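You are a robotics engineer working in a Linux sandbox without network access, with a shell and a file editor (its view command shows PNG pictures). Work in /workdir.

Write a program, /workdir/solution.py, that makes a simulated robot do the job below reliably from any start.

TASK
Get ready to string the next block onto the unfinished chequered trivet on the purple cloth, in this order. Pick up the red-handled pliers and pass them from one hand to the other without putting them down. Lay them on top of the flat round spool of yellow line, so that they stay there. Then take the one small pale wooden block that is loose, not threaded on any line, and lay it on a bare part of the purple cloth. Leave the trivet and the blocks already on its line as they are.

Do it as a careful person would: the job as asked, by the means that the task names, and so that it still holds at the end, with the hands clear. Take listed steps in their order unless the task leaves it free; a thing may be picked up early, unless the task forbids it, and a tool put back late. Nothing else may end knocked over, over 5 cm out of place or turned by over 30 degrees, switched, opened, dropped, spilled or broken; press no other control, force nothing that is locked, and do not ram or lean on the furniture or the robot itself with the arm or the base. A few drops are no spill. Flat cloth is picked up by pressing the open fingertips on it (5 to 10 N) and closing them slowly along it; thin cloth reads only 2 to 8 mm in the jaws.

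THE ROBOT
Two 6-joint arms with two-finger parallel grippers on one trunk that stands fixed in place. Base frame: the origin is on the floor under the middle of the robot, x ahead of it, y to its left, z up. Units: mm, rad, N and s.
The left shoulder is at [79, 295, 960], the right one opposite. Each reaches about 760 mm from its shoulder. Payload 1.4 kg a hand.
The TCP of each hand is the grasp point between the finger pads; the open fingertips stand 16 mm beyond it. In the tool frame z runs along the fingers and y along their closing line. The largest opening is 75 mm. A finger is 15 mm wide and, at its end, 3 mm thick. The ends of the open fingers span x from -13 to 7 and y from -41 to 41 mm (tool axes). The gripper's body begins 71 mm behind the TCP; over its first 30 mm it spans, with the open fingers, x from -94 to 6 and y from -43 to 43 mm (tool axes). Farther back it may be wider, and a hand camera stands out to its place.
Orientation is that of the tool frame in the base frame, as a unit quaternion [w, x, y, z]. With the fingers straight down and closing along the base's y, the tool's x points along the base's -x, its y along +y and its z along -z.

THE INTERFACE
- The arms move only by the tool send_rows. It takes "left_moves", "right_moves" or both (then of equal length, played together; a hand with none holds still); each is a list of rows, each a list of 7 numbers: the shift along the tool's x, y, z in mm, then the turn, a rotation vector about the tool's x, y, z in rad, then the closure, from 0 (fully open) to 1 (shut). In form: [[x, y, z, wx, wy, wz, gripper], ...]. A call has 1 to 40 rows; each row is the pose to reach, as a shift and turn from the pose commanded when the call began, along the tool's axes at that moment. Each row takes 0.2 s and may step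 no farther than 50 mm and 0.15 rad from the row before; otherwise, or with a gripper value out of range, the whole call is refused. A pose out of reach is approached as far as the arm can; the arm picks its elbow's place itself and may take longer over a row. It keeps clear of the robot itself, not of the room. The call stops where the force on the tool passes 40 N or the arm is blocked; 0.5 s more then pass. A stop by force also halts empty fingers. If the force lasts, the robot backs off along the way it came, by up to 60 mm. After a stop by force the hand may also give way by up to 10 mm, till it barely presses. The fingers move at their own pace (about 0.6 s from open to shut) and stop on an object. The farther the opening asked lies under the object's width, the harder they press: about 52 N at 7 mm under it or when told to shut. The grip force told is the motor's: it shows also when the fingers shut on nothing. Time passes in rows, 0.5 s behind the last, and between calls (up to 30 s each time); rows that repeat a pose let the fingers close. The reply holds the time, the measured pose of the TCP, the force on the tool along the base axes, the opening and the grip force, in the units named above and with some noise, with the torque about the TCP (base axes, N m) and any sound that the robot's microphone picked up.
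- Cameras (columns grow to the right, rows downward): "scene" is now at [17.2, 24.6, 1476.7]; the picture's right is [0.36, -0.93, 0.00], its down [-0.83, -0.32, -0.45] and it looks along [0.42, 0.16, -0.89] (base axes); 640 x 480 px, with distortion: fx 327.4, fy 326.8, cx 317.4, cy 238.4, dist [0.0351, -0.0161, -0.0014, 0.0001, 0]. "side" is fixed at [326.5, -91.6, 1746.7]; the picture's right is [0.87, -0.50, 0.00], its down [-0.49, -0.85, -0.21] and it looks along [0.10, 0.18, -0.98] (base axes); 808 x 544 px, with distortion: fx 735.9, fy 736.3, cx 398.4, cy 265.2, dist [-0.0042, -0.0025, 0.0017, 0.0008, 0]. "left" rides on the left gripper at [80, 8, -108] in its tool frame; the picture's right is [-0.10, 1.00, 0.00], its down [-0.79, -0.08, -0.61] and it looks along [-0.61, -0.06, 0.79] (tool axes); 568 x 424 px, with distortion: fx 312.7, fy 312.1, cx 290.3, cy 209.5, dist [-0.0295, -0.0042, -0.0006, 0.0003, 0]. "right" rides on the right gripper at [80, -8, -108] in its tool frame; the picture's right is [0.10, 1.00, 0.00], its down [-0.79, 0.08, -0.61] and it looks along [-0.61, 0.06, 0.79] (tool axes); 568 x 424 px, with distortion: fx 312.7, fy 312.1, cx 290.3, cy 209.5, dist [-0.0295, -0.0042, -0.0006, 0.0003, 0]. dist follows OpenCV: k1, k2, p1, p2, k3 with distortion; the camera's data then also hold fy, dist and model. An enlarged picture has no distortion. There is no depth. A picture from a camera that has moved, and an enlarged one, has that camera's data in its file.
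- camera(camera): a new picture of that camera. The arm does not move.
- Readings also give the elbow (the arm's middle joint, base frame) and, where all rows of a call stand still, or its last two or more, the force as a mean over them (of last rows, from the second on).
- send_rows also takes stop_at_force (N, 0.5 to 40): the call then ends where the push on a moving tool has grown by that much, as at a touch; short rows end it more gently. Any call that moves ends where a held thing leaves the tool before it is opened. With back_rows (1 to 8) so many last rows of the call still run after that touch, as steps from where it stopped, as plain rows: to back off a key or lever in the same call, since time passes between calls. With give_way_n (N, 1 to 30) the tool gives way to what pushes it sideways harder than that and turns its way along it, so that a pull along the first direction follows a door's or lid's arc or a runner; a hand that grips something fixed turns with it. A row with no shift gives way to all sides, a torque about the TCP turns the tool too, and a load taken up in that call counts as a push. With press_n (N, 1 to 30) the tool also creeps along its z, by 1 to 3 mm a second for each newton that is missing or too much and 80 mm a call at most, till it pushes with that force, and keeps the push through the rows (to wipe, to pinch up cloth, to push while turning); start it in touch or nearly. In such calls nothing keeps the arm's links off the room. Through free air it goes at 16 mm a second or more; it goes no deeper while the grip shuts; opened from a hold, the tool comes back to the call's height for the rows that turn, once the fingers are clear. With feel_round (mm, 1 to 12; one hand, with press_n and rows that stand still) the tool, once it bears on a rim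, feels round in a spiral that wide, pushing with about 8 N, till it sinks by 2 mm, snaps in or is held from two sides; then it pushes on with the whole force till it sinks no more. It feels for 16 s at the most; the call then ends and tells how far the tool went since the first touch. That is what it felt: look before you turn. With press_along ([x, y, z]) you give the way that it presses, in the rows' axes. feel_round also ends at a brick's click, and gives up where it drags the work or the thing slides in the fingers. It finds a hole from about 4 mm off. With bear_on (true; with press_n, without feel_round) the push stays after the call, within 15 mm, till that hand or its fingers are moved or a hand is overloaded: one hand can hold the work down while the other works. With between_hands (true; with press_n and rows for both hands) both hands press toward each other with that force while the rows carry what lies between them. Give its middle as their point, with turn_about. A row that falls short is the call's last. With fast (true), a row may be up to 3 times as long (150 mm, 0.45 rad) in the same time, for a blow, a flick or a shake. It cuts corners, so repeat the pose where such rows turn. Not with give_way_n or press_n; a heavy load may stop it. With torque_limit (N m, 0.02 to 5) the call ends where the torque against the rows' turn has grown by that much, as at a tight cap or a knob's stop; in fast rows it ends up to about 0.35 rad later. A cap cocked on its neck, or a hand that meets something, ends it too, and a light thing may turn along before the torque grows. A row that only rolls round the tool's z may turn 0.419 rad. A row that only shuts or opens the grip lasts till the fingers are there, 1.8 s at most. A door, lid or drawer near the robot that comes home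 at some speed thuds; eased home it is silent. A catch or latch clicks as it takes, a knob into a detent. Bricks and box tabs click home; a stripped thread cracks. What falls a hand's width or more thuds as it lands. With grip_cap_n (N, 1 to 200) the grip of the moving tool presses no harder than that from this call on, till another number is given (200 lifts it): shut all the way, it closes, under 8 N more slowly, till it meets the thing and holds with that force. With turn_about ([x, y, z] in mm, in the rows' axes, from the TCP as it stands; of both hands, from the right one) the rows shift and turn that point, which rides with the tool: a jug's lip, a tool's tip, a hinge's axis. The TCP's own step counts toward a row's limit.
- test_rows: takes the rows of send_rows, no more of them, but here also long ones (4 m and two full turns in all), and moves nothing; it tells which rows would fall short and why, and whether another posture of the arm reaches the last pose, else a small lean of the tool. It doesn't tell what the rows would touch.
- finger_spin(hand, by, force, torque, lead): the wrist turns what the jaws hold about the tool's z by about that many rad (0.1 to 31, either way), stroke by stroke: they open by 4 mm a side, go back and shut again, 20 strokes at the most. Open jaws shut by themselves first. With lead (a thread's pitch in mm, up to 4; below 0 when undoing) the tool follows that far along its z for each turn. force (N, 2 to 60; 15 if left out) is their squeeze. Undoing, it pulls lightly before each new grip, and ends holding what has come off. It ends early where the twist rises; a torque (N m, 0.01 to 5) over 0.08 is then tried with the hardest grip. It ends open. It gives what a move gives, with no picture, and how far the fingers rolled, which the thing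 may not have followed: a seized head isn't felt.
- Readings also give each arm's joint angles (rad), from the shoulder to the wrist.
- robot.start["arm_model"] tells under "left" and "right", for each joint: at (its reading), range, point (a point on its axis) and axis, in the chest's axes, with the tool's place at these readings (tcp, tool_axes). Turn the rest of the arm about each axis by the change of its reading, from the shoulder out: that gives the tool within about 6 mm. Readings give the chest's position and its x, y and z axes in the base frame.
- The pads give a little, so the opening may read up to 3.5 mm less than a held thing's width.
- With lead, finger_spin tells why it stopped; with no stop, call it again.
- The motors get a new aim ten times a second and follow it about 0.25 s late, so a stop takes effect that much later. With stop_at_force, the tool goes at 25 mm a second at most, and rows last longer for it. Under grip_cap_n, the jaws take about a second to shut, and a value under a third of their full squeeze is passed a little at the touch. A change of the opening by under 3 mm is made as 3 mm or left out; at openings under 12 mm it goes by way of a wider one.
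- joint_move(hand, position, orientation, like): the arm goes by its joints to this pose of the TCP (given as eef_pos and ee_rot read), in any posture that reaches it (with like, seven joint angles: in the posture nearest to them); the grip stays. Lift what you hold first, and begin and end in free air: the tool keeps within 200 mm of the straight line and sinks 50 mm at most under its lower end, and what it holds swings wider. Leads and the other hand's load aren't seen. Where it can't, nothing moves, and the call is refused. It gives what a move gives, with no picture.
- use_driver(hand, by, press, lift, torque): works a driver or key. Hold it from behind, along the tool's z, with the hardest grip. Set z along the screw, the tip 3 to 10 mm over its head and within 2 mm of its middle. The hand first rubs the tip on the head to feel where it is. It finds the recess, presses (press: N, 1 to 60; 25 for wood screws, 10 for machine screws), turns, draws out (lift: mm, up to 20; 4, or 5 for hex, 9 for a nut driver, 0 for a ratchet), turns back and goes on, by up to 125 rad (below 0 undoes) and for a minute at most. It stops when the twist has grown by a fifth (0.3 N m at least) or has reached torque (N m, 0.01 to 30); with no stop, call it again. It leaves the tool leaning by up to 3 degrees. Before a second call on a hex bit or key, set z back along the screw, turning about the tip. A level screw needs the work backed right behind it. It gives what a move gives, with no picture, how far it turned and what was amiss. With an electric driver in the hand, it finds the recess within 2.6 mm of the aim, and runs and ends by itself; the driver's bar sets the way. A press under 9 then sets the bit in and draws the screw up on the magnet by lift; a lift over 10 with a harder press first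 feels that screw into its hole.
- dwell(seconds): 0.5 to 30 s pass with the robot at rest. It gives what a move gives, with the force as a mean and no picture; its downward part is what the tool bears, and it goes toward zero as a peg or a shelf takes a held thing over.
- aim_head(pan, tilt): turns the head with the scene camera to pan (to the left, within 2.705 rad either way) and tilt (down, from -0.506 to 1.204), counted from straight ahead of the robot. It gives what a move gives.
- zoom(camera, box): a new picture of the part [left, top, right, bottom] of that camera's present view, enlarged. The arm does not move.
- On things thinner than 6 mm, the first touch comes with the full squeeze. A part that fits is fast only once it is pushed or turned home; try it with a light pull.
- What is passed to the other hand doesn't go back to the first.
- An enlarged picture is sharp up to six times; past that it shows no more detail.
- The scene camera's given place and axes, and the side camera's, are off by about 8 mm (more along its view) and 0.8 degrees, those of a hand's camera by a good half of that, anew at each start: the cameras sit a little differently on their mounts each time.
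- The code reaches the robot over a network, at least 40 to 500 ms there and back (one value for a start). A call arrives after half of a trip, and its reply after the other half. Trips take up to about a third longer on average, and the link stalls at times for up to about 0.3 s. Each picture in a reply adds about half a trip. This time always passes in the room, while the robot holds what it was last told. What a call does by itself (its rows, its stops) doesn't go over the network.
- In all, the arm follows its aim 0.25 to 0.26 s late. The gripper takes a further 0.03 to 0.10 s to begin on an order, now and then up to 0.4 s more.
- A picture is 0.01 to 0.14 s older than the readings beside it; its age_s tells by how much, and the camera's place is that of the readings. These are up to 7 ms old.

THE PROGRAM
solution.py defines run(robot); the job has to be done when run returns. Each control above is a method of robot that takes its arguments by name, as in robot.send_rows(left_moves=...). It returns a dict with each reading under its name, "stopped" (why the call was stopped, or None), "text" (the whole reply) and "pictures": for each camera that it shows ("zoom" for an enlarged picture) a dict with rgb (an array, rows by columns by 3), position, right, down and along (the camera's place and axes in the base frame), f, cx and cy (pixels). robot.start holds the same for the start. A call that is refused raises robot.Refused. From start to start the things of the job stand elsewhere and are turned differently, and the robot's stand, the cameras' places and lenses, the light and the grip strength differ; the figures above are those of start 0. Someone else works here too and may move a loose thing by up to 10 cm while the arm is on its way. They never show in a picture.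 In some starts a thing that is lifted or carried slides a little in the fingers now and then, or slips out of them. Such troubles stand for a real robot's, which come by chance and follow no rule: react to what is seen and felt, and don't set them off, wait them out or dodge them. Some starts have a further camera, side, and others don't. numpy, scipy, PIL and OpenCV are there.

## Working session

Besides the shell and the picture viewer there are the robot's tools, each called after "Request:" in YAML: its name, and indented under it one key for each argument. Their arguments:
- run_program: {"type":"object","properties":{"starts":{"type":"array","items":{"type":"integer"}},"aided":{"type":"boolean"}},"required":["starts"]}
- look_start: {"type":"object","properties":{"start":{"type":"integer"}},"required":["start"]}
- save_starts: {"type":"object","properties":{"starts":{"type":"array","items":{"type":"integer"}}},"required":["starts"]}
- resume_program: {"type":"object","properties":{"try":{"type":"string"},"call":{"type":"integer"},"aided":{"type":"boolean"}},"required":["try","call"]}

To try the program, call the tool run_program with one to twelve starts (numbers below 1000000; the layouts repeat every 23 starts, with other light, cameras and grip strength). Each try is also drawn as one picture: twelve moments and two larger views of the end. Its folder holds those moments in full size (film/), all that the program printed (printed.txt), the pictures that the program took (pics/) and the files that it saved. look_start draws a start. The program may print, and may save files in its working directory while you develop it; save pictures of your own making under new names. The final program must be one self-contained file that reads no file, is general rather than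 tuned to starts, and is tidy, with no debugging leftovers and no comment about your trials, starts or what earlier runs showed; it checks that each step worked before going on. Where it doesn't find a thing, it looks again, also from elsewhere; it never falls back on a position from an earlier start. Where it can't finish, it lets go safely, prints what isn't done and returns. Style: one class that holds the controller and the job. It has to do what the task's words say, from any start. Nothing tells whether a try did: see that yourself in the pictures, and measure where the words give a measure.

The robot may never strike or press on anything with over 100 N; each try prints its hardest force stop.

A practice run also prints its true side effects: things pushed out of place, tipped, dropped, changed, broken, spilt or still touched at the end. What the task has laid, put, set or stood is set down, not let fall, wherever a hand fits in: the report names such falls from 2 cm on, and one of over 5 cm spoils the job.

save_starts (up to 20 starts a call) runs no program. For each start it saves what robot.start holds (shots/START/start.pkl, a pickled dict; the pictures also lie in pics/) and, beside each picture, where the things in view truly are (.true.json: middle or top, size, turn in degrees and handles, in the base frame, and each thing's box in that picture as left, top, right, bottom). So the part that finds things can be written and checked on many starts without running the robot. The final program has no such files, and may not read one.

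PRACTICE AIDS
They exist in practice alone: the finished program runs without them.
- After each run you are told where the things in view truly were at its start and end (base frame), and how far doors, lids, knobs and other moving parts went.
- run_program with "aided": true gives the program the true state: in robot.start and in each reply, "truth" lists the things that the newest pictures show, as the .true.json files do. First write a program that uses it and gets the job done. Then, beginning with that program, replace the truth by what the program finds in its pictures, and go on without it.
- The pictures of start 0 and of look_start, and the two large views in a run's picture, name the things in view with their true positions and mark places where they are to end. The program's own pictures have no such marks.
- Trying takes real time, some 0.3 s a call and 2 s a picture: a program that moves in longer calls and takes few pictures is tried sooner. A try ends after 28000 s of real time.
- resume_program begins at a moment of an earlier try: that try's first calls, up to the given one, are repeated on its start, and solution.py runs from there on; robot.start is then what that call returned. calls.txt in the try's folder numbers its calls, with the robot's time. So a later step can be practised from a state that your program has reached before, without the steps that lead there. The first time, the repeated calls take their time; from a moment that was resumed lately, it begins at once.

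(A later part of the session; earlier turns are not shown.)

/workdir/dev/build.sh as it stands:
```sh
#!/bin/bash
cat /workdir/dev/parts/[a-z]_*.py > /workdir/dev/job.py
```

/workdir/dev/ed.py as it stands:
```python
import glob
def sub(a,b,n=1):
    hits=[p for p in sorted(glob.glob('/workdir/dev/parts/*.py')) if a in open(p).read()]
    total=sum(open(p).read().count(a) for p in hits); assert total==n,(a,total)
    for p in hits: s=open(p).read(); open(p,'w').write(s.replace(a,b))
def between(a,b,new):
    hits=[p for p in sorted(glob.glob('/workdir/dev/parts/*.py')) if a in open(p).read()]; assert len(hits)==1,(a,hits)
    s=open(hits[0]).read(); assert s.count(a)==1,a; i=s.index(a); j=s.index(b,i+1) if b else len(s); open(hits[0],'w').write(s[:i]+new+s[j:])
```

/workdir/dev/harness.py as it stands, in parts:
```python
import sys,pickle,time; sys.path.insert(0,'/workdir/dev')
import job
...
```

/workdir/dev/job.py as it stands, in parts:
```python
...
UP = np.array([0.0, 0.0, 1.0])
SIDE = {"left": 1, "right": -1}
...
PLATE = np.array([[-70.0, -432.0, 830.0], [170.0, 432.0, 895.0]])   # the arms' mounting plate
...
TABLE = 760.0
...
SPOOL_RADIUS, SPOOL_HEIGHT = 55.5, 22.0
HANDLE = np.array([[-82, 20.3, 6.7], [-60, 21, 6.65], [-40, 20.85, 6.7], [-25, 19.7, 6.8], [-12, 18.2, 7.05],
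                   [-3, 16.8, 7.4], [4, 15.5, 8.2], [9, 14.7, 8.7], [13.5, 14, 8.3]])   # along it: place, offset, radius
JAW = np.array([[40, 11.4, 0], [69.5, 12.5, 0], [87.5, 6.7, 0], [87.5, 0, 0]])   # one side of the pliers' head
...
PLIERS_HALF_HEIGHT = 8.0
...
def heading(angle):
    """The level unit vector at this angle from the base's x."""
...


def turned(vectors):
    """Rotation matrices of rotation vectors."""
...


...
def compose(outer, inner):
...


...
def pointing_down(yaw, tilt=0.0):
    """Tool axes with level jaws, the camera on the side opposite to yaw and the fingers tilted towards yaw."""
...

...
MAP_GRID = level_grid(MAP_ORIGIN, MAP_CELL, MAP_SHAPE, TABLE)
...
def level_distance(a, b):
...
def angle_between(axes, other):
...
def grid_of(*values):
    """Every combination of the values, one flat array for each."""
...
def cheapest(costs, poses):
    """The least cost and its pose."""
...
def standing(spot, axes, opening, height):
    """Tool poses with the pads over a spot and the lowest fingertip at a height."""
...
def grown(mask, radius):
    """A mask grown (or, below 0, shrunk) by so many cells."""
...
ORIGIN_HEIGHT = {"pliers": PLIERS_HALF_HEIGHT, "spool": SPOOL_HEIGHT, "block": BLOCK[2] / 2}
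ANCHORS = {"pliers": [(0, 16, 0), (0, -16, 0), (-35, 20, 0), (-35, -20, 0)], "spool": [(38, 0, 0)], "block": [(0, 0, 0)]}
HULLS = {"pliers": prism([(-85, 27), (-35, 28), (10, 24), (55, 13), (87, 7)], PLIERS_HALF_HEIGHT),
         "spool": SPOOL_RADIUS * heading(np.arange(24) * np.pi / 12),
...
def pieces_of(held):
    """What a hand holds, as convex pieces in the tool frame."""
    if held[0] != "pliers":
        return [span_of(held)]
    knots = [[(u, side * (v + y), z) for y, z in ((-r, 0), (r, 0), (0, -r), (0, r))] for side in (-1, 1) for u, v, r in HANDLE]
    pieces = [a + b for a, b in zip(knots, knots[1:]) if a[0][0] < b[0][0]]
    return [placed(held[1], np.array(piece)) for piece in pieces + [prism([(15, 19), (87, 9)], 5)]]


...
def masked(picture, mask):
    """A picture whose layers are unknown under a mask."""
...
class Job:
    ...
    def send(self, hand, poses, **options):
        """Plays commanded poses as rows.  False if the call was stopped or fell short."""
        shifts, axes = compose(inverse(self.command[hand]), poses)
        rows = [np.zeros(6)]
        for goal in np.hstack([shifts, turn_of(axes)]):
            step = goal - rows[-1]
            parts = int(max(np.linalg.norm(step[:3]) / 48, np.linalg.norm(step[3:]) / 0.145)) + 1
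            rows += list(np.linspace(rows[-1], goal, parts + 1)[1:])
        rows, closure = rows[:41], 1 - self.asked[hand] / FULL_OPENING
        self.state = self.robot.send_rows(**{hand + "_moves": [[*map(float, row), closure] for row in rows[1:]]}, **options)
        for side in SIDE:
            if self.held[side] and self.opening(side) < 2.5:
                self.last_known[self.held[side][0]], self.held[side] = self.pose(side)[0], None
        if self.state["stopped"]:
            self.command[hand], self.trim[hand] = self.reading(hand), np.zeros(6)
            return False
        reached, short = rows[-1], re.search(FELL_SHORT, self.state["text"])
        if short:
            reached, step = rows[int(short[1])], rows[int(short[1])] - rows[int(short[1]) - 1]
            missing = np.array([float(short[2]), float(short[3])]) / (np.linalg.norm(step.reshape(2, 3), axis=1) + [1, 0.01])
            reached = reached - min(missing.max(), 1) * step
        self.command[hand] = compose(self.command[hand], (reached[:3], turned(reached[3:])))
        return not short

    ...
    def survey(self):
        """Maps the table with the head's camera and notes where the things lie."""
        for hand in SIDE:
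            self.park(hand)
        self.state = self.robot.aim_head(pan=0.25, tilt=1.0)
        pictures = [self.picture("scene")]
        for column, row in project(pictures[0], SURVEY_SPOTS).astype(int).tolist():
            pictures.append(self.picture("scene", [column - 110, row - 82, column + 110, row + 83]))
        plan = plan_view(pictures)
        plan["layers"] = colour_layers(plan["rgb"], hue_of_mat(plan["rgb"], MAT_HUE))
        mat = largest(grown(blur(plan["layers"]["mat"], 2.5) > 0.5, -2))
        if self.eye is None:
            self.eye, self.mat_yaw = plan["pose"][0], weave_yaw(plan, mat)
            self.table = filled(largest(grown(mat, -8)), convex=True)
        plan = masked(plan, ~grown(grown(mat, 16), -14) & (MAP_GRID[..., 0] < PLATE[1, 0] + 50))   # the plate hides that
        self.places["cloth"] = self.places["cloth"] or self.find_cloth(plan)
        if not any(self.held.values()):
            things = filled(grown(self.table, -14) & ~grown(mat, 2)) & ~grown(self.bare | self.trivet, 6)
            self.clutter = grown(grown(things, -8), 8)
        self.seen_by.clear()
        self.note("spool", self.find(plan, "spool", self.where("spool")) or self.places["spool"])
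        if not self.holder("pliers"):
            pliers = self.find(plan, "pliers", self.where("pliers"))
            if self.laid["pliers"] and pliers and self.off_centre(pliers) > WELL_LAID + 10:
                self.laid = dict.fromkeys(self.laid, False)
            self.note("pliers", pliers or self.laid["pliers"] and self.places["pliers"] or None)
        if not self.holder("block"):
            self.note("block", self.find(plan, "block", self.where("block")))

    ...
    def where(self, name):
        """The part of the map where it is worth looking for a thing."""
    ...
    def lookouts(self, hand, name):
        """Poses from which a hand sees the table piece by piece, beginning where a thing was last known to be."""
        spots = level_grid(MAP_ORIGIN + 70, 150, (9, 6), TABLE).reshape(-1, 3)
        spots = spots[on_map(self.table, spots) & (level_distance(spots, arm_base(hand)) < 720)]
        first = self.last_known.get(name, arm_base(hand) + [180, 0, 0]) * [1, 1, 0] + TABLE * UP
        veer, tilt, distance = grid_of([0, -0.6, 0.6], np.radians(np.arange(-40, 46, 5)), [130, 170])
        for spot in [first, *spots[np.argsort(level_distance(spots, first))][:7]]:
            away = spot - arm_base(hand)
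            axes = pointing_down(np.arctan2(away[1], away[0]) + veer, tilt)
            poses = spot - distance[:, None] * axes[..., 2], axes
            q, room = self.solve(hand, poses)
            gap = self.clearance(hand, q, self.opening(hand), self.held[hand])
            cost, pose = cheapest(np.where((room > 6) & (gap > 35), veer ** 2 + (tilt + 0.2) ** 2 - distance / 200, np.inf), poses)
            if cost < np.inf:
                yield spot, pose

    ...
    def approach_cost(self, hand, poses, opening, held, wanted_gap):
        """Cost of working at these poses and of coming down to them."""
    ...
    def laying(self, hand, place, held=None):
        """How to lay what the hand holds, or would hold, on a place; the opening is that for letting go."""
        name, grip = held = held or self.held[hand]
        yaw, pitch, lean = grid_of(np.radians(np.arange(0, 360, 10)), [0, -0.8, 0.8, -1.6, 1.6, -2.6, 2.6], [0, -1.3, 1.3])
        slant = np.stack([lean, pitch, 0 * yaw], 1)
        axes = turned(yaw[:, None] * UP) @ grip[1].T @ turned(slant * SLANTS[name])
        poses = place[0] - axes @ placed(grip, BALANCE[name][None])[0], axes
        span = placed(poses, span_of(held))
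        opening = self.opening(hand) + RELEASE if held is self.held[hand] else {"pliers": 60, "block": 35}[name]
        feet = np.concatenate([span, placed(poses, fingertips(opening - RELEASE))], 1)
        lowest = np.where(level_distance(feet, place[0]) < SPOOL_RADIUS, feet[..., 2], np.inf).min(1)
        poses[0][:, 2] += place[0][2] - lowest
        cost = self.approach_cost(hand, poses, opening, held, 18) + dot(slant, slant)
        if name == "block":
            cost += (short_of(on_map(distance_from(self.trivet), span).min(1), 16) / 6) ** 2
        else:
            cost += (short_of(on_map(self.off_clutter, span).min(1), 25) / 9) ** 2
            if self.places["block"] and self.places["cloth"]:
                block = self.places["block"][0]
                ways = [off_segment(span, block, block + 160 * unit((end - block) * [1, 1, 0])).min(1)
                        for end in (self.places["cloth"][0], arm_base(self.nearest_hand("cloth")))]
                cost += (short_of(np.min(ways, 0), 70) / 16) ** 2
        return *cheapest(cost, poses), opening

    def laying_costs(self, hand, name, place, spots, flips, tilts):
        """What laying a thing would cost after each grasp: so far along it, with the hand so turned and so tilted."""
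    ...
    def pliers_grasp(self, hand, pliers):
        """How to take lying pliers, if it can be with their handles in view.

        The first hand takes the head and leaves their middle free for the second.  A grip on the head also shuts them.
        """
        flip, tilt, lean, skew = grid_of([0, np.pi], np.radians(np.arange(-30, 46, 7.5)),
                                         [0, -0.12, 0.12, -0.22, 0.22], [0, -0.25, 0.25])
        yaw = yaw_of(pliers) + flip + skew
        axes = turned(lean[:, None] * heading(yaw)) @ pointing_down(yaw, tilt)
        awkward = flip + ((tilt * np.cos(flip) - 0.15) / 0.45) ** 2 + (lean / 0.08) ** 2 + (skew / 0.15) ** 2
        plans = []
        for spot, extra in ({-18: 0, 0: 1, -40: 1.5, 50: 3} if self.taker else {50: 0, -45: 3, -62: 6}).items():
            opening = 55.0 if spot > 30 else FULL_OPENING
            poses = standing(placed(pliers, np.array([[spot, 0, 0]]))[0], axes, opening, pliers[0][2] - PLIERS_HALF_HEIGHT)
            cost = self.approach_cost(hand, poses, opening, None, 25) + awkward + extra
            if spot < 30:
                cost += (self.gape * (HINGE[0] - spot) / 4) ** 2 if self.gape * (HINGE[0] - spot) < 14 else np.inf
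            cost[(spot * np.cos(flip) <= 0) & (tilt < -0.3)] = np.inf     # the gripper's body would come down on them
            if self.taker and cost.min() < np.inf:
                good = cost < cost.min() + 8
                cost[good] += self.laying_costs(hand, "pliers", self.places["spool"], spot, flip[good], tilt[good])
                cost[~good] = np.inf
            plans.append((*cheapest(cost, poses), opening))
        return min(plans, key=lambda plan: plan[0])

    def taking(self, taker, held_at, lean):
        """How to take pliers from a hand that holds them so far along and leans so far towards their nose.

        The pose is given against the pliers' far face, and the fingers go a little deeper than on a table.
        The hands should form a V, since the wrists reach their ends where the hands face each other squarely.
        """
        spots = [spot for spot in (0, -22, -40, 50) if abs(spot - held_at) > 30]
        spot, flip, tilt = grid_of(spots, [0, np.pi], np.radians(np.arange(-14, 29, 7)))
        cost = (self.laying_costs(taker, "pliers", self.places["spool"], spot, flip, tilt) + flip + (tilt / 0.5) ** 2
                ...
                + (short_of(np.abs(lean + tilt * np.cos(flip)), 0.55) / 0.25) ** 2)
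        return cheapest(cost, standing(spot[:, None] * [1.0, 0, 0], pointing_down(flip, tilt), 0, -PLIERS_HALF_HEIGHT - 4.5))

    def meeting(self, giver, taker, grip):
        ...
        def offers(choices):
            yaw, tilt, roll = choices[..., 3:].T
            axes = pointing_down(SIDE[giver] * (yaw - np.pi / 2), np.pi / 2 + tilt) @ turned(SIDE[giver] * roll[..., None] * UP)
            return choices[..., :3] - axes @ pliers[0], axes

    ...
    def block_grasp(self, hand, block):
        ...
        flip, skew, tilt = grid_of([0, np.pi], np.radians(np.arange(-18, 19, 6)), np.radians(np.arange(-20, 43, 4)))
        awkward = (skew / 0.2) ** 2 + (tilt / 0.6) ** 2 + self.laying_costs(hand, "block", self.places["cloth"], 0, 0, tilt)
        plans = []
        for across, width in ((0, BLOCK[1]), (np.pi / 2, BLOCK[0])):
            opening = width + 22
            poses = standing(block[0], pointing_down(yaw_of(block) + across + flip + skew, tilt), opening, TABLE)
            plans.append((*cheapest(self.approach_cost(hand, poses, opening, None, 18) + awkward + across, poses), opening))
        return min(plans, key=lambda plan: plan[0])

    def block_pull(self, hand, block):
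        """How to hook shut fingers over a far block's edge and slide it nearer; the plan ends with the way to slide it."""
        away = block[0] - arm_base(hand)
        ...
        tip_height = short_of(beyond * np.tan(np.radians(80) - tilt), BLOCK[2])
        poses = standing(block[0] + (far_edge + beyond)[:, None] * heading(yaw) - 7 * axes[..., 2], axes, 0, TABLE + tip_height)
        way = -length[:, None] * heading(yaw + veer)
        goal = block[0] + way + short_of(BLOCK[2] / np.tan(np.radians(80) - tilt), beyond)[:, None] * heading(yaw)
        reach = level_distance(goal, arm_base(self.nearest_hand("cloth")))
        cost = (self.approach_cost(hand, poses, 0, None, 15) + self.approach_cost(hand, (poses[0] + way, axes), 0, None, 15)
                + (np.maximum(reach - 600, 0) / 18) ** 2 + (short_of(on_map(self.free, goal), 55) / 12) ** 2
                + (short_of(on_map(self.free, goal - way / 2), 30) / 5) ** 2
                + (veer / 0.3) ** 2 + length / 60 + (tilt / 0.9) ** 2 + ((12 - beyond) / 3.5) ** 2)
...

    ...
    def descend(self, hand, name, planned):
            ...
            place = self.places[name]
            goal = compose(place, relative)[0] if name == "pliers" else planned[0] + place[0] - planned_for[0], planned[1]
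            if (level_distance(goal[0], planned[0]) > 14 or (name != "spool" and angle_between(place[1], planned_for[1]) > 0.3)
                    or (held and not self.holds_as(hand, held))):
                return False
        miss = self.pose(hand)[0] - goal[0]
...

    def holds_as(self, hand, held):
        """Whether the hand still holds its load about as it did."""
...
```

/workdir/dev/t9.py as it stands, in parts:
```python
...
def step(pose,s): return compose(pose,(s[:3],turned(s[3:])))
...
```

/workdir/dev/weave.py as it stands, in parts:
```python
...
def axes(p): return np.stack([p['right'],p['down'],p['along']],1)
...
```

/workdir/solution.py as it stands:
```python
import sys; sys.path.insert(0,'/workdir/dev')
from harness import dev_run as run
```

```bash
cd /workdir; cp dev/job.py dev/job_before_tidy.py; python - <<'E'
import sys; sys.path.insert(0,'/workdir/dev')
from ed import *
sub('''HANDLE = np.array([[-82, 20.3, 6.7], [-60, 21, 6.65], [-40, 20.85, 6.7], [-25, 19.7, 6.8], [-12, 18.2, 7.05],
                   [-3, 16.8, 7.4], [4, 15.5, 8.2], [9, 14.7, 8.7], [13.5, 14, 8.3]])   # along it: place, offset, radius''',
'''HANDLE = np.array([[-82, 20.3, 6.7], [-60, 21, 6.65], [-40, 20.85, 6.7], [-25, 19.7, 6.8], [-12, 18.2, 7.05],
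                   [-3, 16.8, 7.4], [4, 15.5, 8.2], [9, 14.7, 8.7], [13.5, 14, 8.3]])   # place, offset, radius''')
sub('''ANCHORS = {"pliers": [(0, 16, 0), (0, -16, 0), (-35, 20, 0), (-35, -20, 0)], "spool": [(38, 0, 0)], "block": [(0, 0, 0)]}''',
'''ANCHORS = {"pliers": [(0, 16, 0), (0, -16, 0), (-35, 20, 0), (-35, -20, 0)], "spool": [(38, 0, 0)],
           "block": [(0, 0, 0)]}''')
sub('''    knots = [[(u, side * (v + y), z) for y, z in ((-r, 0), (r, 0), (0, -r), (0, r))] for side in (-1, 1) for u, v, r in HANDLE]''',
'''    knots = [[(u, side * (v + y), z) for y, z in ((-r, 0), (r, 0), (0, -r), (0, r))]
             for side in (-1, 1) for u, v, r in HANDLE]''')
sub('''        self.state = self.robot.send_rows(**{hand + "_moves": [[*map(float, row), closure] for row in rows[1:]]}, **options)''',
'''        moves = [[*map(float, row), closure] for row in rows[1:]]
        self.state = self.robot.send_rows(**{hand + "_moves": moves}, **options)''')
sub('''            missing = np.array([float(short[2]), float(short[3])]) / (np.linalg.norm(step.reshape(2, 3), axis=1) + [1, 0.01])
''','''            sizes = np.linalg.norm(step.reshape(2, 3), axis=1) + [1, 0.01]
            missing = np.array([float(short[2]), float(short[3])]) / sizes
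''')
sub('''        plan = masked(plan, ~grown(grown(mat, 16), -14) & (MAP_GRID[..., 0] < PLATE[1, 0] + 50))   # the plate hides that
''','''        behind_plate = ~grown(grown(mat, 16), -14) & (MAP_GRID[..., 0] < PLATE[1, 0] + 50)
        plan = masked(plan, behind_plate)
''')
sub('''            cost, pose = cheapest(np.where((room > 6) & (gap > 35), veer ** 2 + (tilt + 0.2) ** 2 - distance / 200, np.inf), poses)
''','''            awkward = veer ** 2 + (tilt + 0.2) ** 2 - distance / 200
            cost, pose = cheapest(np.where((room > 6) & (gap > 35), awkward, np.inf), poses)
''')
sub('''        yaw, pitch, lean = grid_of(np.radians(np.arange(0, 360, 10)), [0, -0.8, 0.8, -1.6, 1.6, -2.6, 2.6], [0, -1.3, 1.3])
''','''        yaw, pitch, lean = grid_of(np.radians(np.arange(0, 360, 10)), [0, -0.8, 0.8, -1.6, 1.6, -2.6, 2.6],
                                   [0, -1.3, 1.3])
''')
sub('''        plans = []
        for spot, extra in ({-18''','''        plans, support = [], pliers[0][2] - PLIERS_HALF_HEIGHT
        for spot, extra in ({-18''')
sub('''axes, opening, pliers[0][2] - PLIERS_HALF_HEIGHT)''','''axes, opening, support)''')
sub('''        return cheapest(cost, standing(spot[:, None] * [1.0, 0, 0], pointing_down(flip, tilt), 0, -PLIERS_HALF_HEIGHT - 4.5))
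''','''        poses = standing(spot[:, None] * [1.0, 0, 0], pointing_down(flip, tilt), 0, -PLIERS_HALF_HEIGHT - 4.5)
        return cheapest(cost, poses)
''')
sub('''            axes = pointing_down(SIDE[giver] * (yaw - np.pi / 2), np.pi / 2 + tilt) @ turned(SIDE[giver] * roll[..., None] * UP)
''','''            axes = (pointing_down(SIDE[giver] * (yaw - np.pi / 2), np.pi / 2 + tilt)
                    @ turned(SIDE[giver] * roll[..., None] * UP))
''')
sub('''        awkward = (skew / 0.2) ** 2 + (tilt / 0.6) ** 2 + self.laying_costs(hand, "block", self.places["cloth"], 0, 0, tilt)
''','''        awkward = ((skew / 0.2) ** 2 + (tilt / 0.6) ** 2
                   + self.laying_costs(hand, "block", self.places["cloth"], 0, 0, tilt))
''')
sub('''            plans.append((*cheapest(self.approach_cost(hand, poses, opening, None, 18) + awkward + across, poses), opening))
''','''            cost = self.approach_cost(hand, poses, opening, None, 18) + awkward + across
            plans.append((*cheapest(cost, poses), opening))
''')
sub('''"""How to hook shut fingers over a far block's edge and slide it nearer; the plan ends with the way to slide it."""''',
'''"""How to hook shut fingers over a far block's edge and slide it nearer; the plan ends with that way."""''')
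sub('''        poses = standing(block[0] + (far_edge + beyond)[:, None] * heading(yaw) - 7 * axes[..., 2], axes, 0, TABLE + tip_height)
''','''        spot = block[0] + (far_edge + beyond)[:, None] * heading(yaw) - 7 * axes[..., 2]
        poses = standing(spot, axes, 0, TABLE + tip_height)
''')
sub('''        cost = (self.approach_cost(hand, poses, 0, None, 15) + self.approach_cost(hand, (poses[0] + way, axes), 0, None, 15)
''','''        cost = (self.approach_cost(hand, poses, 0, None, 15)
                + self.approach_cost(hand, (poses[0] + way, axes), 0, None, 15)
''')
sub('''            goal = compose(place, relative)[0] if name == "pliers" else planned[0] + place[0] - planned_for[0], planned[1]
            if (level_distance(goal[0], planned[0]) > 14 or (name != "spool" and angle_between(place[1], planned_for[1]) > 0.3)
                    or (held and not self.holds_as(hand, held))):
''','''            position = compose(place, relative)[0] if name == "pliers" else planned[0] + place[0] - planned_for[0]
            goal = position, planned[1]
            swung = name != "spool" and angle_between(place[1], planned_for[1]) > 0.3
            if level_distance(position, planned[0]) > 14 or swung or (held and not self.holds_as(hand, held)):
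''')
E
dev/build.sh; awk 'length>120{print FILENAME": "FNR": "length}' dev/parts/*.py; python -c "import ast;ast.parse(open('dev/job.py').read())"; python dev/t14.py 019_1 | head -3; cp dev/job.py solution.py; cat dev/harness.py | head -80
```

```text
019_1 0 -5 0 0 [512.    39.19 895.93  -0.01   0.02   0.89] 3.9 free 90 rooms [17. 43. 24.] q5 [0.2  0.47 0.28] 0.8s
019_1 0 10 0 10 [523.81  20.29 901.45   0.23   0.15  -1.39] 4.3 free 75 rooms [18. 39. 21.] q5 [0.44 0.42 0.24] 0.8s
019_1 0 15 0 21 [528.11  25.13 883.11   0.31  -0.04  -1.8 ] 3.3 free 80 rooms [33. 42. 41.] q5 [0.49 0.63 0.45] 0.8s
import sys,pickle,time; sys.path.insert(0,'/workdir/dev')
import job
from job import *
np.set_printoptions(suppress=True,linewidth=200,precision=2)
def brief(x):
    if isinstance(x,tuple) and len(x)==2 and isinstance(x[0],np.ndarray) and np.shape(x[1])==(3,3):
        R=x[1]
        if abs(R[2,2]-1)<1e-6: return '%s@%.0f'%(x[0].round(1),np.degrees(yaw_of(x)))
        return '%s z(%.0f,%.0f) x%s'%(x[0].round(1),np.degrees(np.arctan2(R[1,2],R[0,2])),np.degrees(np.arccos(np.clip(-R[2,2],-1,1))),R[:,0].round(2))
    if isinstance(x,(tuple,list)): return '('+', '.join(brief(y) for y in x)+')'
    if isinstance(x,np.ndarray): return str(x.round(1))
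    if isinstance(x,float): return '%.1f'%x
    if callable(x): return x.__name__
    if isinstance(x,dict): return '.'
    return str(x)
NAMES={'pliers':'pliers','spool':'line spool','block':'pale wooden block'}
class Dev(Job):
    def __init__(s,robot):
        s.f=open('dbg.txt','w'); s.log=[]; s.T={t['name']:t for t in robot.start.get('truth') or []}; s.stack=[]; s.moves=[]; s.maps=[]
        super().__init__(robot)
        for f in ('fit_outline','track_cloth'):
            if not hasattr(job,'_'+f): setattr(job,'_'+f,getattr(job,f))
        def fit(picture,outline,guess,spread,*a,**k):
            r=job._fit_outline(picture,outline,guess,spread,*a,**k); outline[0][0]=='dull' or s.log[-1]['fits'].append((picture['pose'],outline,r,guess)); return r
        job.fit_outline=fit
    def pr(s,*a): print('%6.1f'%s.state['time'],' '*len(s.stack),*a,file=s.f,flush=True)
    def send(s,hand,poses,**o):
        ok=super().send(hand,poses,**o)
        odd=[l for l in s.state['text'].split('\n') if not l.startswith(('left_','right_','time','chest','head','left joints','right joints'))]
        if odd or not ok: s.pr('ODD',ok,s.state['stopped'],odd,s.opening(hand),s.state[hand+'_eef_pos'])
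        return ok
    def follow(s,hand,path,pace,learn=True):
        ok=super().follow(hand,path,pace,learn); s.moves.append(dict(hand=hand,path=path,cmd=s.command[hand],q=s.joints(hand),read=s.reading(hand),learn=learn and ok,load=s.held[hand] and s.held[hand][0])); (p,R),_=forward(hand,path[-1]); p1,R1=s.reading(hand)
        s.pr('move',hand[0],s.pose(hand)[0].round(),'err',(p1-p).round(1),np.degrees(turn_of(R1@R.T)).round(1),'trim',s.trim[hand][:3].round(),'op',s.opening(hand),'' if learn else 'nolearn'); return ok
    def grip(s,hand,*a,**k):
        r=super().grip(hand,*a,**k); s.pr('grip',hand[0],brief(a),s.opening(hand),s.state[hand+'_grip_force']); return r
    def picture(s,camera,box=None):
        reply=s.robot.camera(camera=camera) if box is None else s.robot.zoom(camera=camera,box=box)
        class R:
            camera=zoom=staticmethod(lambda **k:reply)
        rb,s.robot=s.robot,R
        try: p=super().picture(camera,box)
        finally: s.robot=rb
        for t in reply.get('truth') or []: s.T[t['name']]=t
        s.log.append(dict(cam=camera,tag='/'.join(s.stack),pic=dict(p),time=s.state['time'],truth={t['name']:t for t in reply.get('truth') or []},T=dict(s.T),fits=[],held=dict(s.held),places=dict(s.places),hue=dict(s.hue),mount={h:(np.median(s.mount[h] or [np.zeros(3)],0),len(s.mount[h])) for h in SIDE},
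            reading={h:s.reading(h) for h in SIDE},joints={h:s.joints(h) for h in SIDE},opening={h:s.opening(h) for h in SIDE},offset={h:s.offset[h].copy() for h in SIDE},mat_yaw=s.mat_yaw))
        return p
    def fits(s): return ' '.join('%.2f/%.2f'%f[2][1:] for f in s.log[-1]['fits'])
    def look(s,hand):
        p=super().look(hand); o=s.offset[hand]; s.log[-1]['offset'][hand]=o.copy(); return p
    def sight(s,hand,name):
        r=super().sight(hand,name); o=s.offset[hand]; t=s.log[-1]['truth'].get(NAMES.get(name))
        s.pr('sight #%d'%(len(s.log)-1),hand[0],name,brief(s.places[name]),s.fits(),'off',o[:3].round(),np.degrees(o[3:]).round(1),'true %s@%d'%(t['centre'],t['yaw']) if t else ''); return r
    def check_grip(s,hand,p):
        super().check_grip(hand,p)
        if s.held[hand] and s.held[hand][0]=='pliers': s.pr('held #%d'%(len(s.log)-1),hand[0],s.held[hand][1][0].round(1),'x',s.held[hand][1][1][:,0].round(2),'z',s.held[hand][1][1][:,2].round(2),s.fits())
    def survey(s):
        s.stack.append('survey'); super().survey(); s.stack.pop()
        s.pr('survey #%d'%(len(s.log)-5),{k:brief(v) for k,v in s.places.items()},'yaw %.1f'%np.degrees(s.mat_yaw),s.laid,s.fits())
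        s.maps.append({k:np.packbits(getattr(s,k)) for k in('table','bare','trivet','clutter')}|dict(places=dict(s.places),at=len(s.log)-5))
    def save(s):
        for l in s.log: l['pic']['rgb']=cv2.imencode('.png',l['pic']['rgb'])[1]
        pickle.dump(s.moves,open('moves.pkl','wb')); pickle.dump(s.log,open('log.pkl','wb')); pickle.dump(s.maps,open('maps.pkl','wb'))
def wrap(n,enter,only_false=False):
    def f(s,*a,**k):
        if enter: s.pr('>',n,*[brief(x) for x in a]); s.stack.append(n)
        try: r=getattr(Job,n)(s,*a,**k)
        finally:
            if enter: s.stack.pop()
        if not only_false or not r: s.pr('<' if enter else '=',n,'' if enter else a[0],brief(r),*([s.fits()] if n=='close_in' else []))
        return r
    f.__name__=n; setattr(Dev,n,f)
for n in 'pass_pliers lay_pliers lay_block pull_block hand_over close_in pick_up put_down let_go'.split(): wrap(n,True)
for n in 'pliers_grasp block_grasp block_pull meeting taking'.split(): wrap(n,False)
for n in 'travel line descend locate'.split(): wrap(n,False,True)
def _laying(s,hand,place,held=None):
    r=Job.laying(s,hand,place,held)
    if not held: s.pr('= laying',hand,brief(r))
    return r
Dev.laying=_laying
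```

Request:
run_program:
  starts: [100,101,102,103,104,105]

```text
start 100: the program ran to its end; ended at 496 s after 149 calls; force stops 0; side effects: none; picture: runs/020_start100/film.png
truly, at the start (base frame, mm): pliers middle [322.0, 296.0, 768.0], turned -93.0 degrees; line spool middle [618.0, -54.0, 771.0], turned 124.0 degrees; pale wooden block middle [711.0, -13.0, 764.0], turned -103.0 degrees; microfibre cloth middle [562.0, 216.0, 761.0], its own corners [[527.0, 336.0, 762.0], [452.0, 153.0, 762.0], [598.0, 93.0, 762.0], [672.0, 282.0, 762.0]], 100% lying open; block pair middle [497.0, 191.0, 767.0], turned to -0.1 degrees (shut 0.0, open 16.0); block pair middle [505.0, 216.0, 767.0], turned to -0.1 degrees (shut 0.0, open 16.0); block pair middle [512.0, 241.0, 767.0], turned to -1.5 degrees (shut 0.0, open 16.0); block pair middle [520.0, 265.0, 767.0], turned to 0.0 degrees (shut 0.0, open 16.0); inner strung block middle [523.0, 186.0, 766.0], turned -17.0 degrees; outer strung block middle [517.0, 160.0, 766.0], turned -3.0 degrees; block pair middle [530.0, 208.0, 766.0], turned to -0.1 degrees (shut 0.0, open 16.0); block pair middle [527.0, 290.0, 767.0], turned to 0.1 degrees (shut 0.0, open 16.0); working line middle [495.0, 116.0, 762.0]; block pair middle [537.0, 233.0, 766.0], turned to -0.8 degrees (shut 0.0, open 16.0); block pair middle [545.0, 258.0, 766.0], turned to 0.0 degrees (shut 0.0, open 16.0); block pair middle [547.0, 176.0, 766.0], turned to -0.1 degrees (shut 0.0, open 16.0)
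truly, at the end (base frame, mm): pliers middle [614.0, -49.0, 790.0], turned 10.0 degrees; line spool middle [618.0, -55.0, 771.0], turned 124.0 degrees; pale wooden block middle [585.0, 125.0, 767.0], turned -97.0 degrees; microfibre cloth middle [562.0, 216.0, 761.0], its own corners [[527.0, 336.0, 762.0], [452.0, 153.0, 762.0], [598.0, 93.0, 762.0], [672.0, 282.0, 762.0]], 100% lying open
truly, parts that move: block pair turns from 0 (shut) to 16 (open) degrees: -0.1 at the start, -0.1 to -0 on the way, -0 at the end; block pair turns from 0 (shut) to 16 (open) degrees: -0.1 at the start, -0.1 to -0.1 on the way, -0.1 at the end; block pair turns from 0 (shut) to 16 (open) degrees: -1.5 at the start, -1.5 to -1.5 on the way, -1.5 at the end; block pair turns from 0 (shut) to 16 (open) degrees: 0 at the start, 0 to 0.1 on the way, 0.1 at the end; block pair turns from 0 (shut) to 16 (open) degrees: -0.1 at the start, -0.1 to -0.1 on the way, -0.1 at the end; block pair turns from 0 (shut) to 16 (open) degrees: 0.1 at the start, 0.1 to 0.1 on the way, 0.1 at the end; block pair turns from 0 (shut) to 16 (open) degrees: -0.8 at the start, -0.8 to -0.8 on the way, -0.8 at the end; block pair turns from 0 (shut) to 16 (open) degrees: 0 at the start, 0 to 0 on the way, 0 at the end

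start 101: the program ran to its end; ended at 294 s after 100 calls; force stops 0; side effects: none; picture: runs/020_start101/film.png
truly, at the start (base frame, mm): pliers middle [261.0, 399.0, 768.0], turned -40.0 degrees; line spool middle [462.0, -32.0, 771.0], turned 138.0 degrees; pale wooden block middle [648.0, 144.0, 764.0], turned 165.0 degrees; microfibre cloth middle [456.0, 251.0, 761.0], its own corners [[421.0, 372.0, 762.0], [345.0, 188.0, 762.0], [491.0, 129.0, 762.0], [566.0, 317.0, 762.0]], 100% lying open; threading needle middle [412.0, 69.0, 761.0], turned -35.0 degrees; working line middle [389.0, 152.0, 762.0]; block pair middle [391.0, 227.0, 767.0], turned to -0.1 degrees (shut 0.0, open 16.0); outer strung block middle [410.0, 196.0, 766.0], turned -3.0 degrees; block pair middle [399.0, 251.0, 767.0], turned to -0.1 degrees (shut 0.0, open 16.0); spool line middle [497.0, -83.0, 764.0]; inner strung block middle [417.0, 221.0, 766.0], turned -17.0 degrees; block pair middle [406.0, 276.0, 767.0], turned to -1.5 degrees (shut 0.0, open 16.0); block pair middle [423.0, 244.0, 766.0], turned to -0.1 degrees (shut 0.0, open 16.0); block pair middle [441.0, 212.0, 766.0], turned to -0.1 degrees (shut 0.0, open 16.0); block pair middle [431.0, 268.0, 766.0], turned to -0.8 degrees (shut 0.0, open 16.0); block pair middle [448.0, 236.0, 766.0], turned to -0.1 degrees (shut 0.0, open 16.0)
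truly, at the end (base frame, mm): pliers middle [459.0, -20.0, 790.0], turned -1.0 degrees; line spool middle [466.0, -31.0, 771.0], turned 138.0 degrees; pale wooden block middle [475.0, 161.0, 766.0], turned 161.0 degrees; microfibre cloth middle [457.0, 251.0, 761.0], its own corners [[420.0, 371.0, 762.0], [351.0, 185.0, 762.0], [497.0, 129.0, 762.0], [566.0, 317.0, 762.0]], 100% lying open; block pair middle [421.0, 325.0, 767.0], turned to 0.0 degrees (shut 0.0, open 16.0); block pair middle [414.0, 300.0, 767.0], turned to 0.0 degrees (shut 0.0, open 16.0); block pair middle [406.0, 275.0, 767.0], turned to -1.5 degrees (shut 0.0, open 16.0); rubber stamp middle [647.0, -272.0, 797.0], turned -135.0 degrees; spool line middle [500.0, -81.0, 764.0]; block pair middle [446.0, 318.0, 766.0], turned to 0.0 degrees (shut 0.0, open 16.0); block pair middle [399.0, 251.0, 767.0], turned to -0.1 degrees (shut 0.0, open 16.0); block pair middle [438.0, 293.0, 766.0], turned to 0.0 degrees (shut 0.0, open 16.0); block pair middle [392.0, 226.0, 767.0], turned to -0.0 degrees (shut 0.0, open 16.0); block pair middle [431.0, 268.0, 766.0], turned to -0.8 degrees (shut 0.0, open 16.0); block pair middle [470.0, 310.0, 766.0], turned to 0.0 degrees (shut 0.0, open 16.0)
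truly, parts that move: block pair turns from 0 (shut) to 16 (open) degrees: -0.1 at the start, -0.1 to -0.1 on the way, -0.1 at the end; block pair turns from 0 (shut) to 16 (open) degrees: -0.1 at the start, -0.1 to -0.1 on the way, -0.1 at the end; block pair turns from 0 (shut) to 16 (open) degrees: -1.5 at the start, -1.5 to -1.5 on the way, -1.5 at the end; block pair turns from 0 (shut) to 16 (open) degrees: -0.1 at the start, -0.1 to -0.1 on the way, -0.1 at the end; block pair turns from 0 (shut) to 16 (open) degrees: -0.1 at the start, -0.1 to -0.1 on the way, -0.1 at the end; block pair turns from 0 (shut) to 16 (open) degrees: -0.8 at the start, -0.8 to -0.8 on the way, -0.8 at the end; block pair turns from 0 (shut) to 16 (open) degrees: -0.1 at the start, -0.1 to -0.1 on the way, -0.1 at the end; block pair turns from 0 (shut) to 16 (open) degrees: -0.1 at the start, -0.1 to -0.1 on the way, -0.1 at the end

start 102: the program ran to its end; ended at 309 s after 101 calls; force stops 0; side effects: none; picture: runs/020_start102/film.png
truly, at the start (base frame, mm): pliers middle [271.0, 441.0, 768.0], turned -113.0 degrees; line spool middle [451.0, -52.0, 771.0], turned 62.0 degrees; pale wooden block middle [600.0, 71.0, 764.0], turned 149.0 degrees; microfibre cloth middle [456.0, 251.0, 761.0], its own corners [[421.0, 372.0, 762.0], [345.0, 188.0, 762.0], [491.0, 129.0, 762.0], [566.0, 317.0, 762.0]], 100% lying open; block pair middle [399.0, 251.0, 767.0], turned to -0.1 degrees (shut 0.0, open 16.0); block pair middle [406.0, 276.0, 767.0], turned to -1.5 degrees (shut 0.0, open 16.0); block pair middle [391.0, 227.0, 767.0], turned to -0.1 degrees (shut 0.0, open 16.0); block pair middle [414.0, 301.0, 767.0], turned to 0.0 degrees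 (shut 0.0, open 16.0); block pair middle [423.0, 244.0, 766.0], turned to -0.1 degrees (shut 0.0, open 16.0); block pair middle [431.0, 268.0, 766.0], turned to -0.8 degrees (shut 0.0, open 16.0); inner strung block middle [417.0, 221.0, 766.0], turned -17.0 degrees; block pair middle [421.0, 325.0, 767.0], turned to 0.1 degrees (shut 0.0, open 16.0); block pair middle [438.0, 293.0, 766.0], turned to 0.0 degrees (shut 0.0, open 16.0); outer strung block middle [410.0, 196.0, 766.0], turned -3.0 degrees; block pair middle [448.0, 236.0, 766.0], turned to -0.1 degrees (shut 0.0, open 16.0); block pair middle [446.0, 318.0, 766.0], turned to 0.1 degrees (shut 0.0, open 16.0)
truly, at the end (base frame, mm): pliers middle [442.0, -43.0, 790.0], turned 10.0 degrees; line spool middle [452.0, -51.0, 771.0], turned 63.0 degrees; pale wooden block middle [464.0, 166.0, 766.0], turned 149.0 degrees; microfibre cloth middle [456.0, 251.0, 761.0], its own corners [[421.0, 372.0, 762.0], [347.0, 188.0, 762.0], [492.0, 129.0, 762.0], [566.0, 317.0, 762.0]], 100% lying open; spool line middle [412.0, -97.0, 763.0]; block pair middle [421.0, 325.0, 767.0], turned to 0.1 degrees (shut 0.0, open 16.0); block pair middle [414.0, 301.0, 767.0], turned to 0.1 degrees (shut 0.0, open 16.0); rubber stamp middle [647.0, -272.0, 797.0], turned -135.0 degrees; block pair middle [406.0, 276.0, 767.0], turned to -1.5 degrees (shut 0.0, open 16.0); block pair middle [446.0, 318.0, 766.0], turned to 0.1 degrees (shut 0.0, open 16.0); block pair middle [399.0, 251.0, 767.0], turned to -0.0 degrees (shut 0.0, open 16.0); block pair middle [438.0, 293.0, 766.0], turned to 0.1 degrees (shut 0.0, open 16.0); block pair middle [391.0, 226.0, 767.0], turned to -0.0 degrees (shut 0.0, open 16.0); block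 pair middle [431.0, 268.0, 766.0], turned to -0.8 degrees (shut 0.0, open 16.0); block pair middle [471.0, 310.0, 766.0], turned to 0.1 degrees (shut 0.0, open 16.0); block pair middle [423.0, 244.0, 766.0], turned to -0.0 degrees (shut 0.0, open 16.0)
truly, parts that move: block pair turns from 0 (shut) to 16 (open) degrees: -0.1 at the start, -0.1 to -0 on the way, -0 at the end; block pair turns from 0 (shut) to 16 (open) degrees: -1.5 at the start, -1.5 to -1.5 on the way, -1.5 at the end; block pair turns from 0 (shut) to 16 (open) degrees: -0.1 at the start, -0.1 to -0 on the way, -0 at the end; block pair turns from 0 (shut) to 16 (open) degrees: 0 at the start, 0 to 0.1 on the way, 0.1 at the end; block pair turns from 0 (shut) to 16 (open) degrees: -0.1 at the start, -0.1 to -0 on the way, -0 at the end; block pair turns from 0 (shut) to 16 (open) degrees: -0.8 at the start, -0.8 to -0.8 on the way, -0.8 at the end; block pair turns from 0 (shut) to 16 (open) degrees: 0.1 at the start, 0.1 to 0.1 on the way, 0.1 at the end; block pair turns from 0 (shut) to 16 (open) degrees: 0 at the start, 0 to 0.1 on the way, 0.1 at the end

start 103: the program ran to its end; ended at 324 s after 100 calls; force stops 0; side effects: none; picture: runs/020_start103/film.png
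truly, at the start (base frame, mm): pliers middle [250.0, 446.0, 768.0], turned -75.0 degrees; line spool middle [498.0, -86.0, 771.0], turned 109.0 degrees; pale wooden block middle [561.0, 46.0, 764.0], turned 63.0 degrees; microfibre cloth middle [491.0, 216.0, 761.0], its own corners [[456.0, 336.0, 762.0], [381.0, 153.0, 762.0], [527.0, 93.0, 762.0], [601.0, 282.0, 762.0]], 100% lying open; spool line middle [504.0, -147.0, 764.0]; working line middle [424.0, 116.0, 762.0]; outer strung block middle [446.0, 160.0, 766.0], turned -3.0 degrees; block pair middle [427.0, 191.0, 767.0], turned to -0.1 degrees (shut 0.0, open 16.0); inner strung block middle [452.0, 186.0, 766.0], turned -17.0 degrees; block pair middle [476.0, 176.0, 766.0], turned to -0.1 degrees (shut 0.0, open 16.0); block pair middle [501.0, 169.0, 766.0], turned to -0.1 degrees (shut 0.0, open 16.0); block pair middle [457.0, 290.0, 767.0], turned to 0.1 degrees (shut 0.0, open 16.0); block pair middle [526.0, 161.0, 767.0], turned to -0.1 degrees (shut 0.0, open 16.0); block pair middle [434.0, 216.0, 767.0], turned to -0.1 degrees (shut 0.0, open 16.0); block pair middle [449.0, 265.0, 767.0], turned to 0.0 degrees (shut 0.0, open 16.0); block pair middle [459.0, 208.0, 766.0], turned to -0.1 degrees (shut 0.0, open 16.0)
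truly, at the end (base frame, mm): pliers middle [492.0, -77.0, 790.0], turned -1.0 degrees; line spool middle [499.0, -88.0, 771.0], turned 109.0 degrees; pale wooden block middle [506.0, 133.0, 766.0], turned 42.0 degrees; microfibre cloth middle [491.0, 216.0, 761.0], its own corners [[456.0, 336.0, 762.0], [382.0, 153.0, 762.0], [527.0, 94.0, 762.0], [601.0, 282.0, 762.0]], 100% lying open; spool line middle [505.0, -148.0, 764.0]; block pair middle [457.0, 290.0, 767.0], turned to 0.1 degrees (shut 0.0, open 16.0); block pair middle [449.0, 265.0, 767.0], turned to 0.1 degrees (shut 0.0, open 16.0); rubber stamp middle [682.0, -308.0, 797.0], turned -135.0 degrees
truly, parts that move: block pair turns from 0 (shut) to 16 (open) degrees: -0.1 at the start, -0.1 to -0 on the way, -0 at the end; block pair turns from 0 (shut) to 16 (open) degrees: -0.1 at the start, -0.1 to -0 on the way, -0 at the end; block pair turns from 0 (shut) to 16 (open) degrees: -0.1 at the start, -0.1 to -0 on the way, -0 at the end; block pair turns from 0 (shut) to 16 (open) degrees: 0.1 at the start, 0.1 to 0.1 on the way, 0.1 at the end; block pair turns from 0 (shut) to 16 (open) degrees: -0.1 at the start, -0.1 to -0 on the way, -0 at the end; block pair turns from 0 (shut) to 16 (open) degrees: -0.1 at the start, -0.1 to -0.1 on the way, -0.1 at the end; block pair turns from 0 (shut) to 16 (open) degrees: 0 at the start, 0 to 0.1 on the way, 0.1 at the end; block pair turns from 0 (shut) to 16 (open) degrees: -0.1 at the start, -0.1 to -0 on the way, -0 at the end

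start 104: the program ran to its end; ended at 338 s after 113 calls; force stops 0; side effects: none; picture: runs/020_start104/film.png
truly, at the start (base frame, mm): pliers middle [271.0, 432.0, 768.0], turned -25.0 degrees; line spool middle [566.0, -11.0, 771.0], turned -78.0 degrees; pale wooden block middle [676.0, 28.0, 764.0], turned 15.0 degrees; microfibre cloth middle [491.0, 216.0, 761.0], its own corners [[456.0, 336.0, 762.0], [381.0, 153.0, 762.0], [527.0, 93.0, 762.0], [601.0, 282.0, 762.0]], 100% lying open; threading needle middle [447.0, 34.0, 761.0], turned -35.0 degrees; working line middle [424.0, 116.0, 762.0]; block pair middle [427.0, 191.0, 767.0], turned to -0.1 degrees (shut 0.0, open 16.0); block pair middle [434.0, 216.0, 767.0], turned to -0.1 degrees (shut 0.0, open 16.0); outer strung block middle [446.0, 160.0, 766.0], turned -3.0 degrees; block pair middle [442.0, 241.0, 767.0], turned to -1.5 degrees (shut 0.0, open 16.0); inner strung block middle [452.0, 186.0, 766.0], turned -17.0 degrees; block pair middle [459.0, 208.0, 766.0], turned to -0.1 degrees (shut 0.0, open 16.0); block pair middle [449.0, 265.0, 767.0], turned to 0.0 degrees (shut 0.0, open 16.0); block pair middle [466.0, 233.0, 766.0], turned to -0.8 degrees (shut 0.0, open 16.0); block pair middle [476.0, 176.0, 766.0], turned to -0.1 degrees (shut 0.0, open 16.0); block pair middle [484.0, 201.0, 766.0], turned to -0.1 degrees (shut 0.0, open 16.0)
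truly, at the end (base frame, mm): pliers middle [554.0, -5.0, 790.0], turned 9.0 degrees; line spool middle [566.0, -14.0, 771.0], turned -76.0 degrees; pale wooden block middle [505.0, 128.0, 767.0], turned 31.0 degrees; microfibre cloth middle [492.0, 216.0, 761.0], its own corners [[456.0, 336.0, 762.0], [383.0, 152.0, 762.0], [528.0, 94.0, 762.0], [601.0, 282.0, 762.0]], 100% lying open; rubber stamp middle [682.0, -307.0, 797.0], turned -135.0 degrees
truly, parts that move: block pair turns from 0 (shut) to 16 (open) degrees: -0.1 at the start, -0.1 to -0 on the way, -0 at the end; block pair turns from 0 (shut) to 16 (open) degrees: -0.1 at the start, -0.1 to -0 on the way, -0 at the end; block pair turns from 0 (shut) to 16 (open) degrees: -1.5 at the start, -1.5 to -1.5 on the way, -1.5 at the end; block pair turns from 0 (shut) to 16 (open) degrees: -0.1 at the start, -0.1 to -0 on the way, -0 at the end; block pair turns from 0 (shut) to 16 (open) degrees: 0 at the start, 0 to 0.1 on the way, 0.1 at the end; block pair turns from 0 (shut) to 16 (open) degrees: -0.8 at the start, -0.8 to -0.8 on the way, -0.8 at the end; block pair turns from 0 (shut) to 16 (open) degrees: -0.1 at the start, -0.1 to -0 on the way, -0 at the end; block pair turns from 0 (shut) to 16 (open) degrees: -0.1 at the start, -0.1 to -0 on the way, -0 at the end

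start 105: the program ran to its end; ended at 407 s after 147 calls; force stops 0; side effects: none; picture: runs/020_start105/film.png
truly, at the start (base frame, mm): pliers middle [262.0, 303.0, 768.0], turned -165.0 degrees; line spool middle [506.0, -79.0, 771.0], turned -57.0 degrees; pale wooden block middle [662.0, 0.0, 764.0], turned -81.0 degrees; microfibre cloth middle [491.0, 216.0, 761.0], its own corners [[456.0, 336.0, 762.0], [381.0, 153.0, 762.0], [527.0, 93.0, 762.0], [601.0, 282.0, 762.0]], 100% lying open; block pair middle [427.0, 191.0, 767.0], turned to -0.1 degrees (shut 0.0, open 16.0); working line middle [424.0, 116.0, 762.0]; outer strung block middle [446.0, 160.0, 766.0], turned -3.0 degrees; block pair middle [434.0, 216.0, 767.0], turned to -0.1 degrees (shut 0.0, open 16.0); inner strung block middle [452.0, 186.0, 766.0], turned -17.0 degrees; block pair middle [459.0, 208.0, 766.0], turned to -0.1 degrees (shut 0.0, open 16.0); block pair middle [442.0, 241.0, 767.0], turned to -1.5 degrees (shut 0.0, open 16.0); block pair middle [476.0, 176.0, 766.0], turned to -0.1 degrees (shut 0.0, open 16.0); block pair middle [466.0, 233.0, 766.0], turned to -0.8 degrees (shut 0.0, open 16.0); block pair middle [484.0, 201.0, 766.0], turned to -0.1 degrees (shut 0.0, open 16.0); block pair middle [449.0, 265.0, 767.0], turned to 0.0 degrees (shut 0.0, open 16.0); block pair middle [501.0, 169.0, 766.0], turned to -0.1 degrees (shut 0.0, open 16.0)
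truly, at the end (base frame, mm): pliers middle [504.0, -89.0, 790.0], turned 118.0 degrees; line spool middle [507.0, -79.0, 771.0], turned -56.0 degrees; pale wooden block middle [508.0, 133.0, 766.0], turned -63.0 degrees; microfibre cloth middle [491.0, 216.0, 761.0], its own corners [[456.0, 336.0, 762.0], [381.0, 153.0, 762.0], [527.0, 94.0, 762.0], [601.0, 282.0, 762.0]], 100% lying open; rubber stamp middle [682.0, -308.0, 797.0], turned -135.0 degrees; block pair middle [456.0, 290.0, 767.0], turned to 0.1 degrees (shut 0.0, open 16.0); spool line middle [486.0, -22.0, 764.0]; block pair middle [449.0, 265.0, 767.0], turned to 0.1 degrees (shut 0.0, open 16.0)
truly, parts that move: block pair turns from 0 (shut) to 16 (open) degrees: -0.1 at the start, -0.1 to -0 on the way, -0 at the end; block pair turns from 0 (shut) to 16 (open) degrees: -0.1 at the start, -0.1 to -0 on the way, -0 at the end; block pair turns from 0 (shut) to 16 (open) degrees: -0.1 at the start, -0.1 to -0 on the way, -0 at the end; block pair turns from 0 (shut) to 16 (open) degrees: -1.5 at the start, -1.5 to -1.5 on the way, -1.5 at the end; block pair turns from 0 (shut) to 16 (open) degrees: -0.1 at the start, -0.1 to -0.1 on the way, -0.1 at the end; block pair turns from 0 (shut) to 16 (open) degrees: -0.8 at the start, -0.8 to -0.8 on the way, -0.8 at the end; block pair turns from 0 (shut) to 16 (open) degrees: -0.1 at the start, -0.1 to -0 on the way, -0 at the end; block pair turns from 0 (shut) to 16 (open) degrees: 0 at the start, 0 to 0.1 on the way, 0.1 at the end
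```

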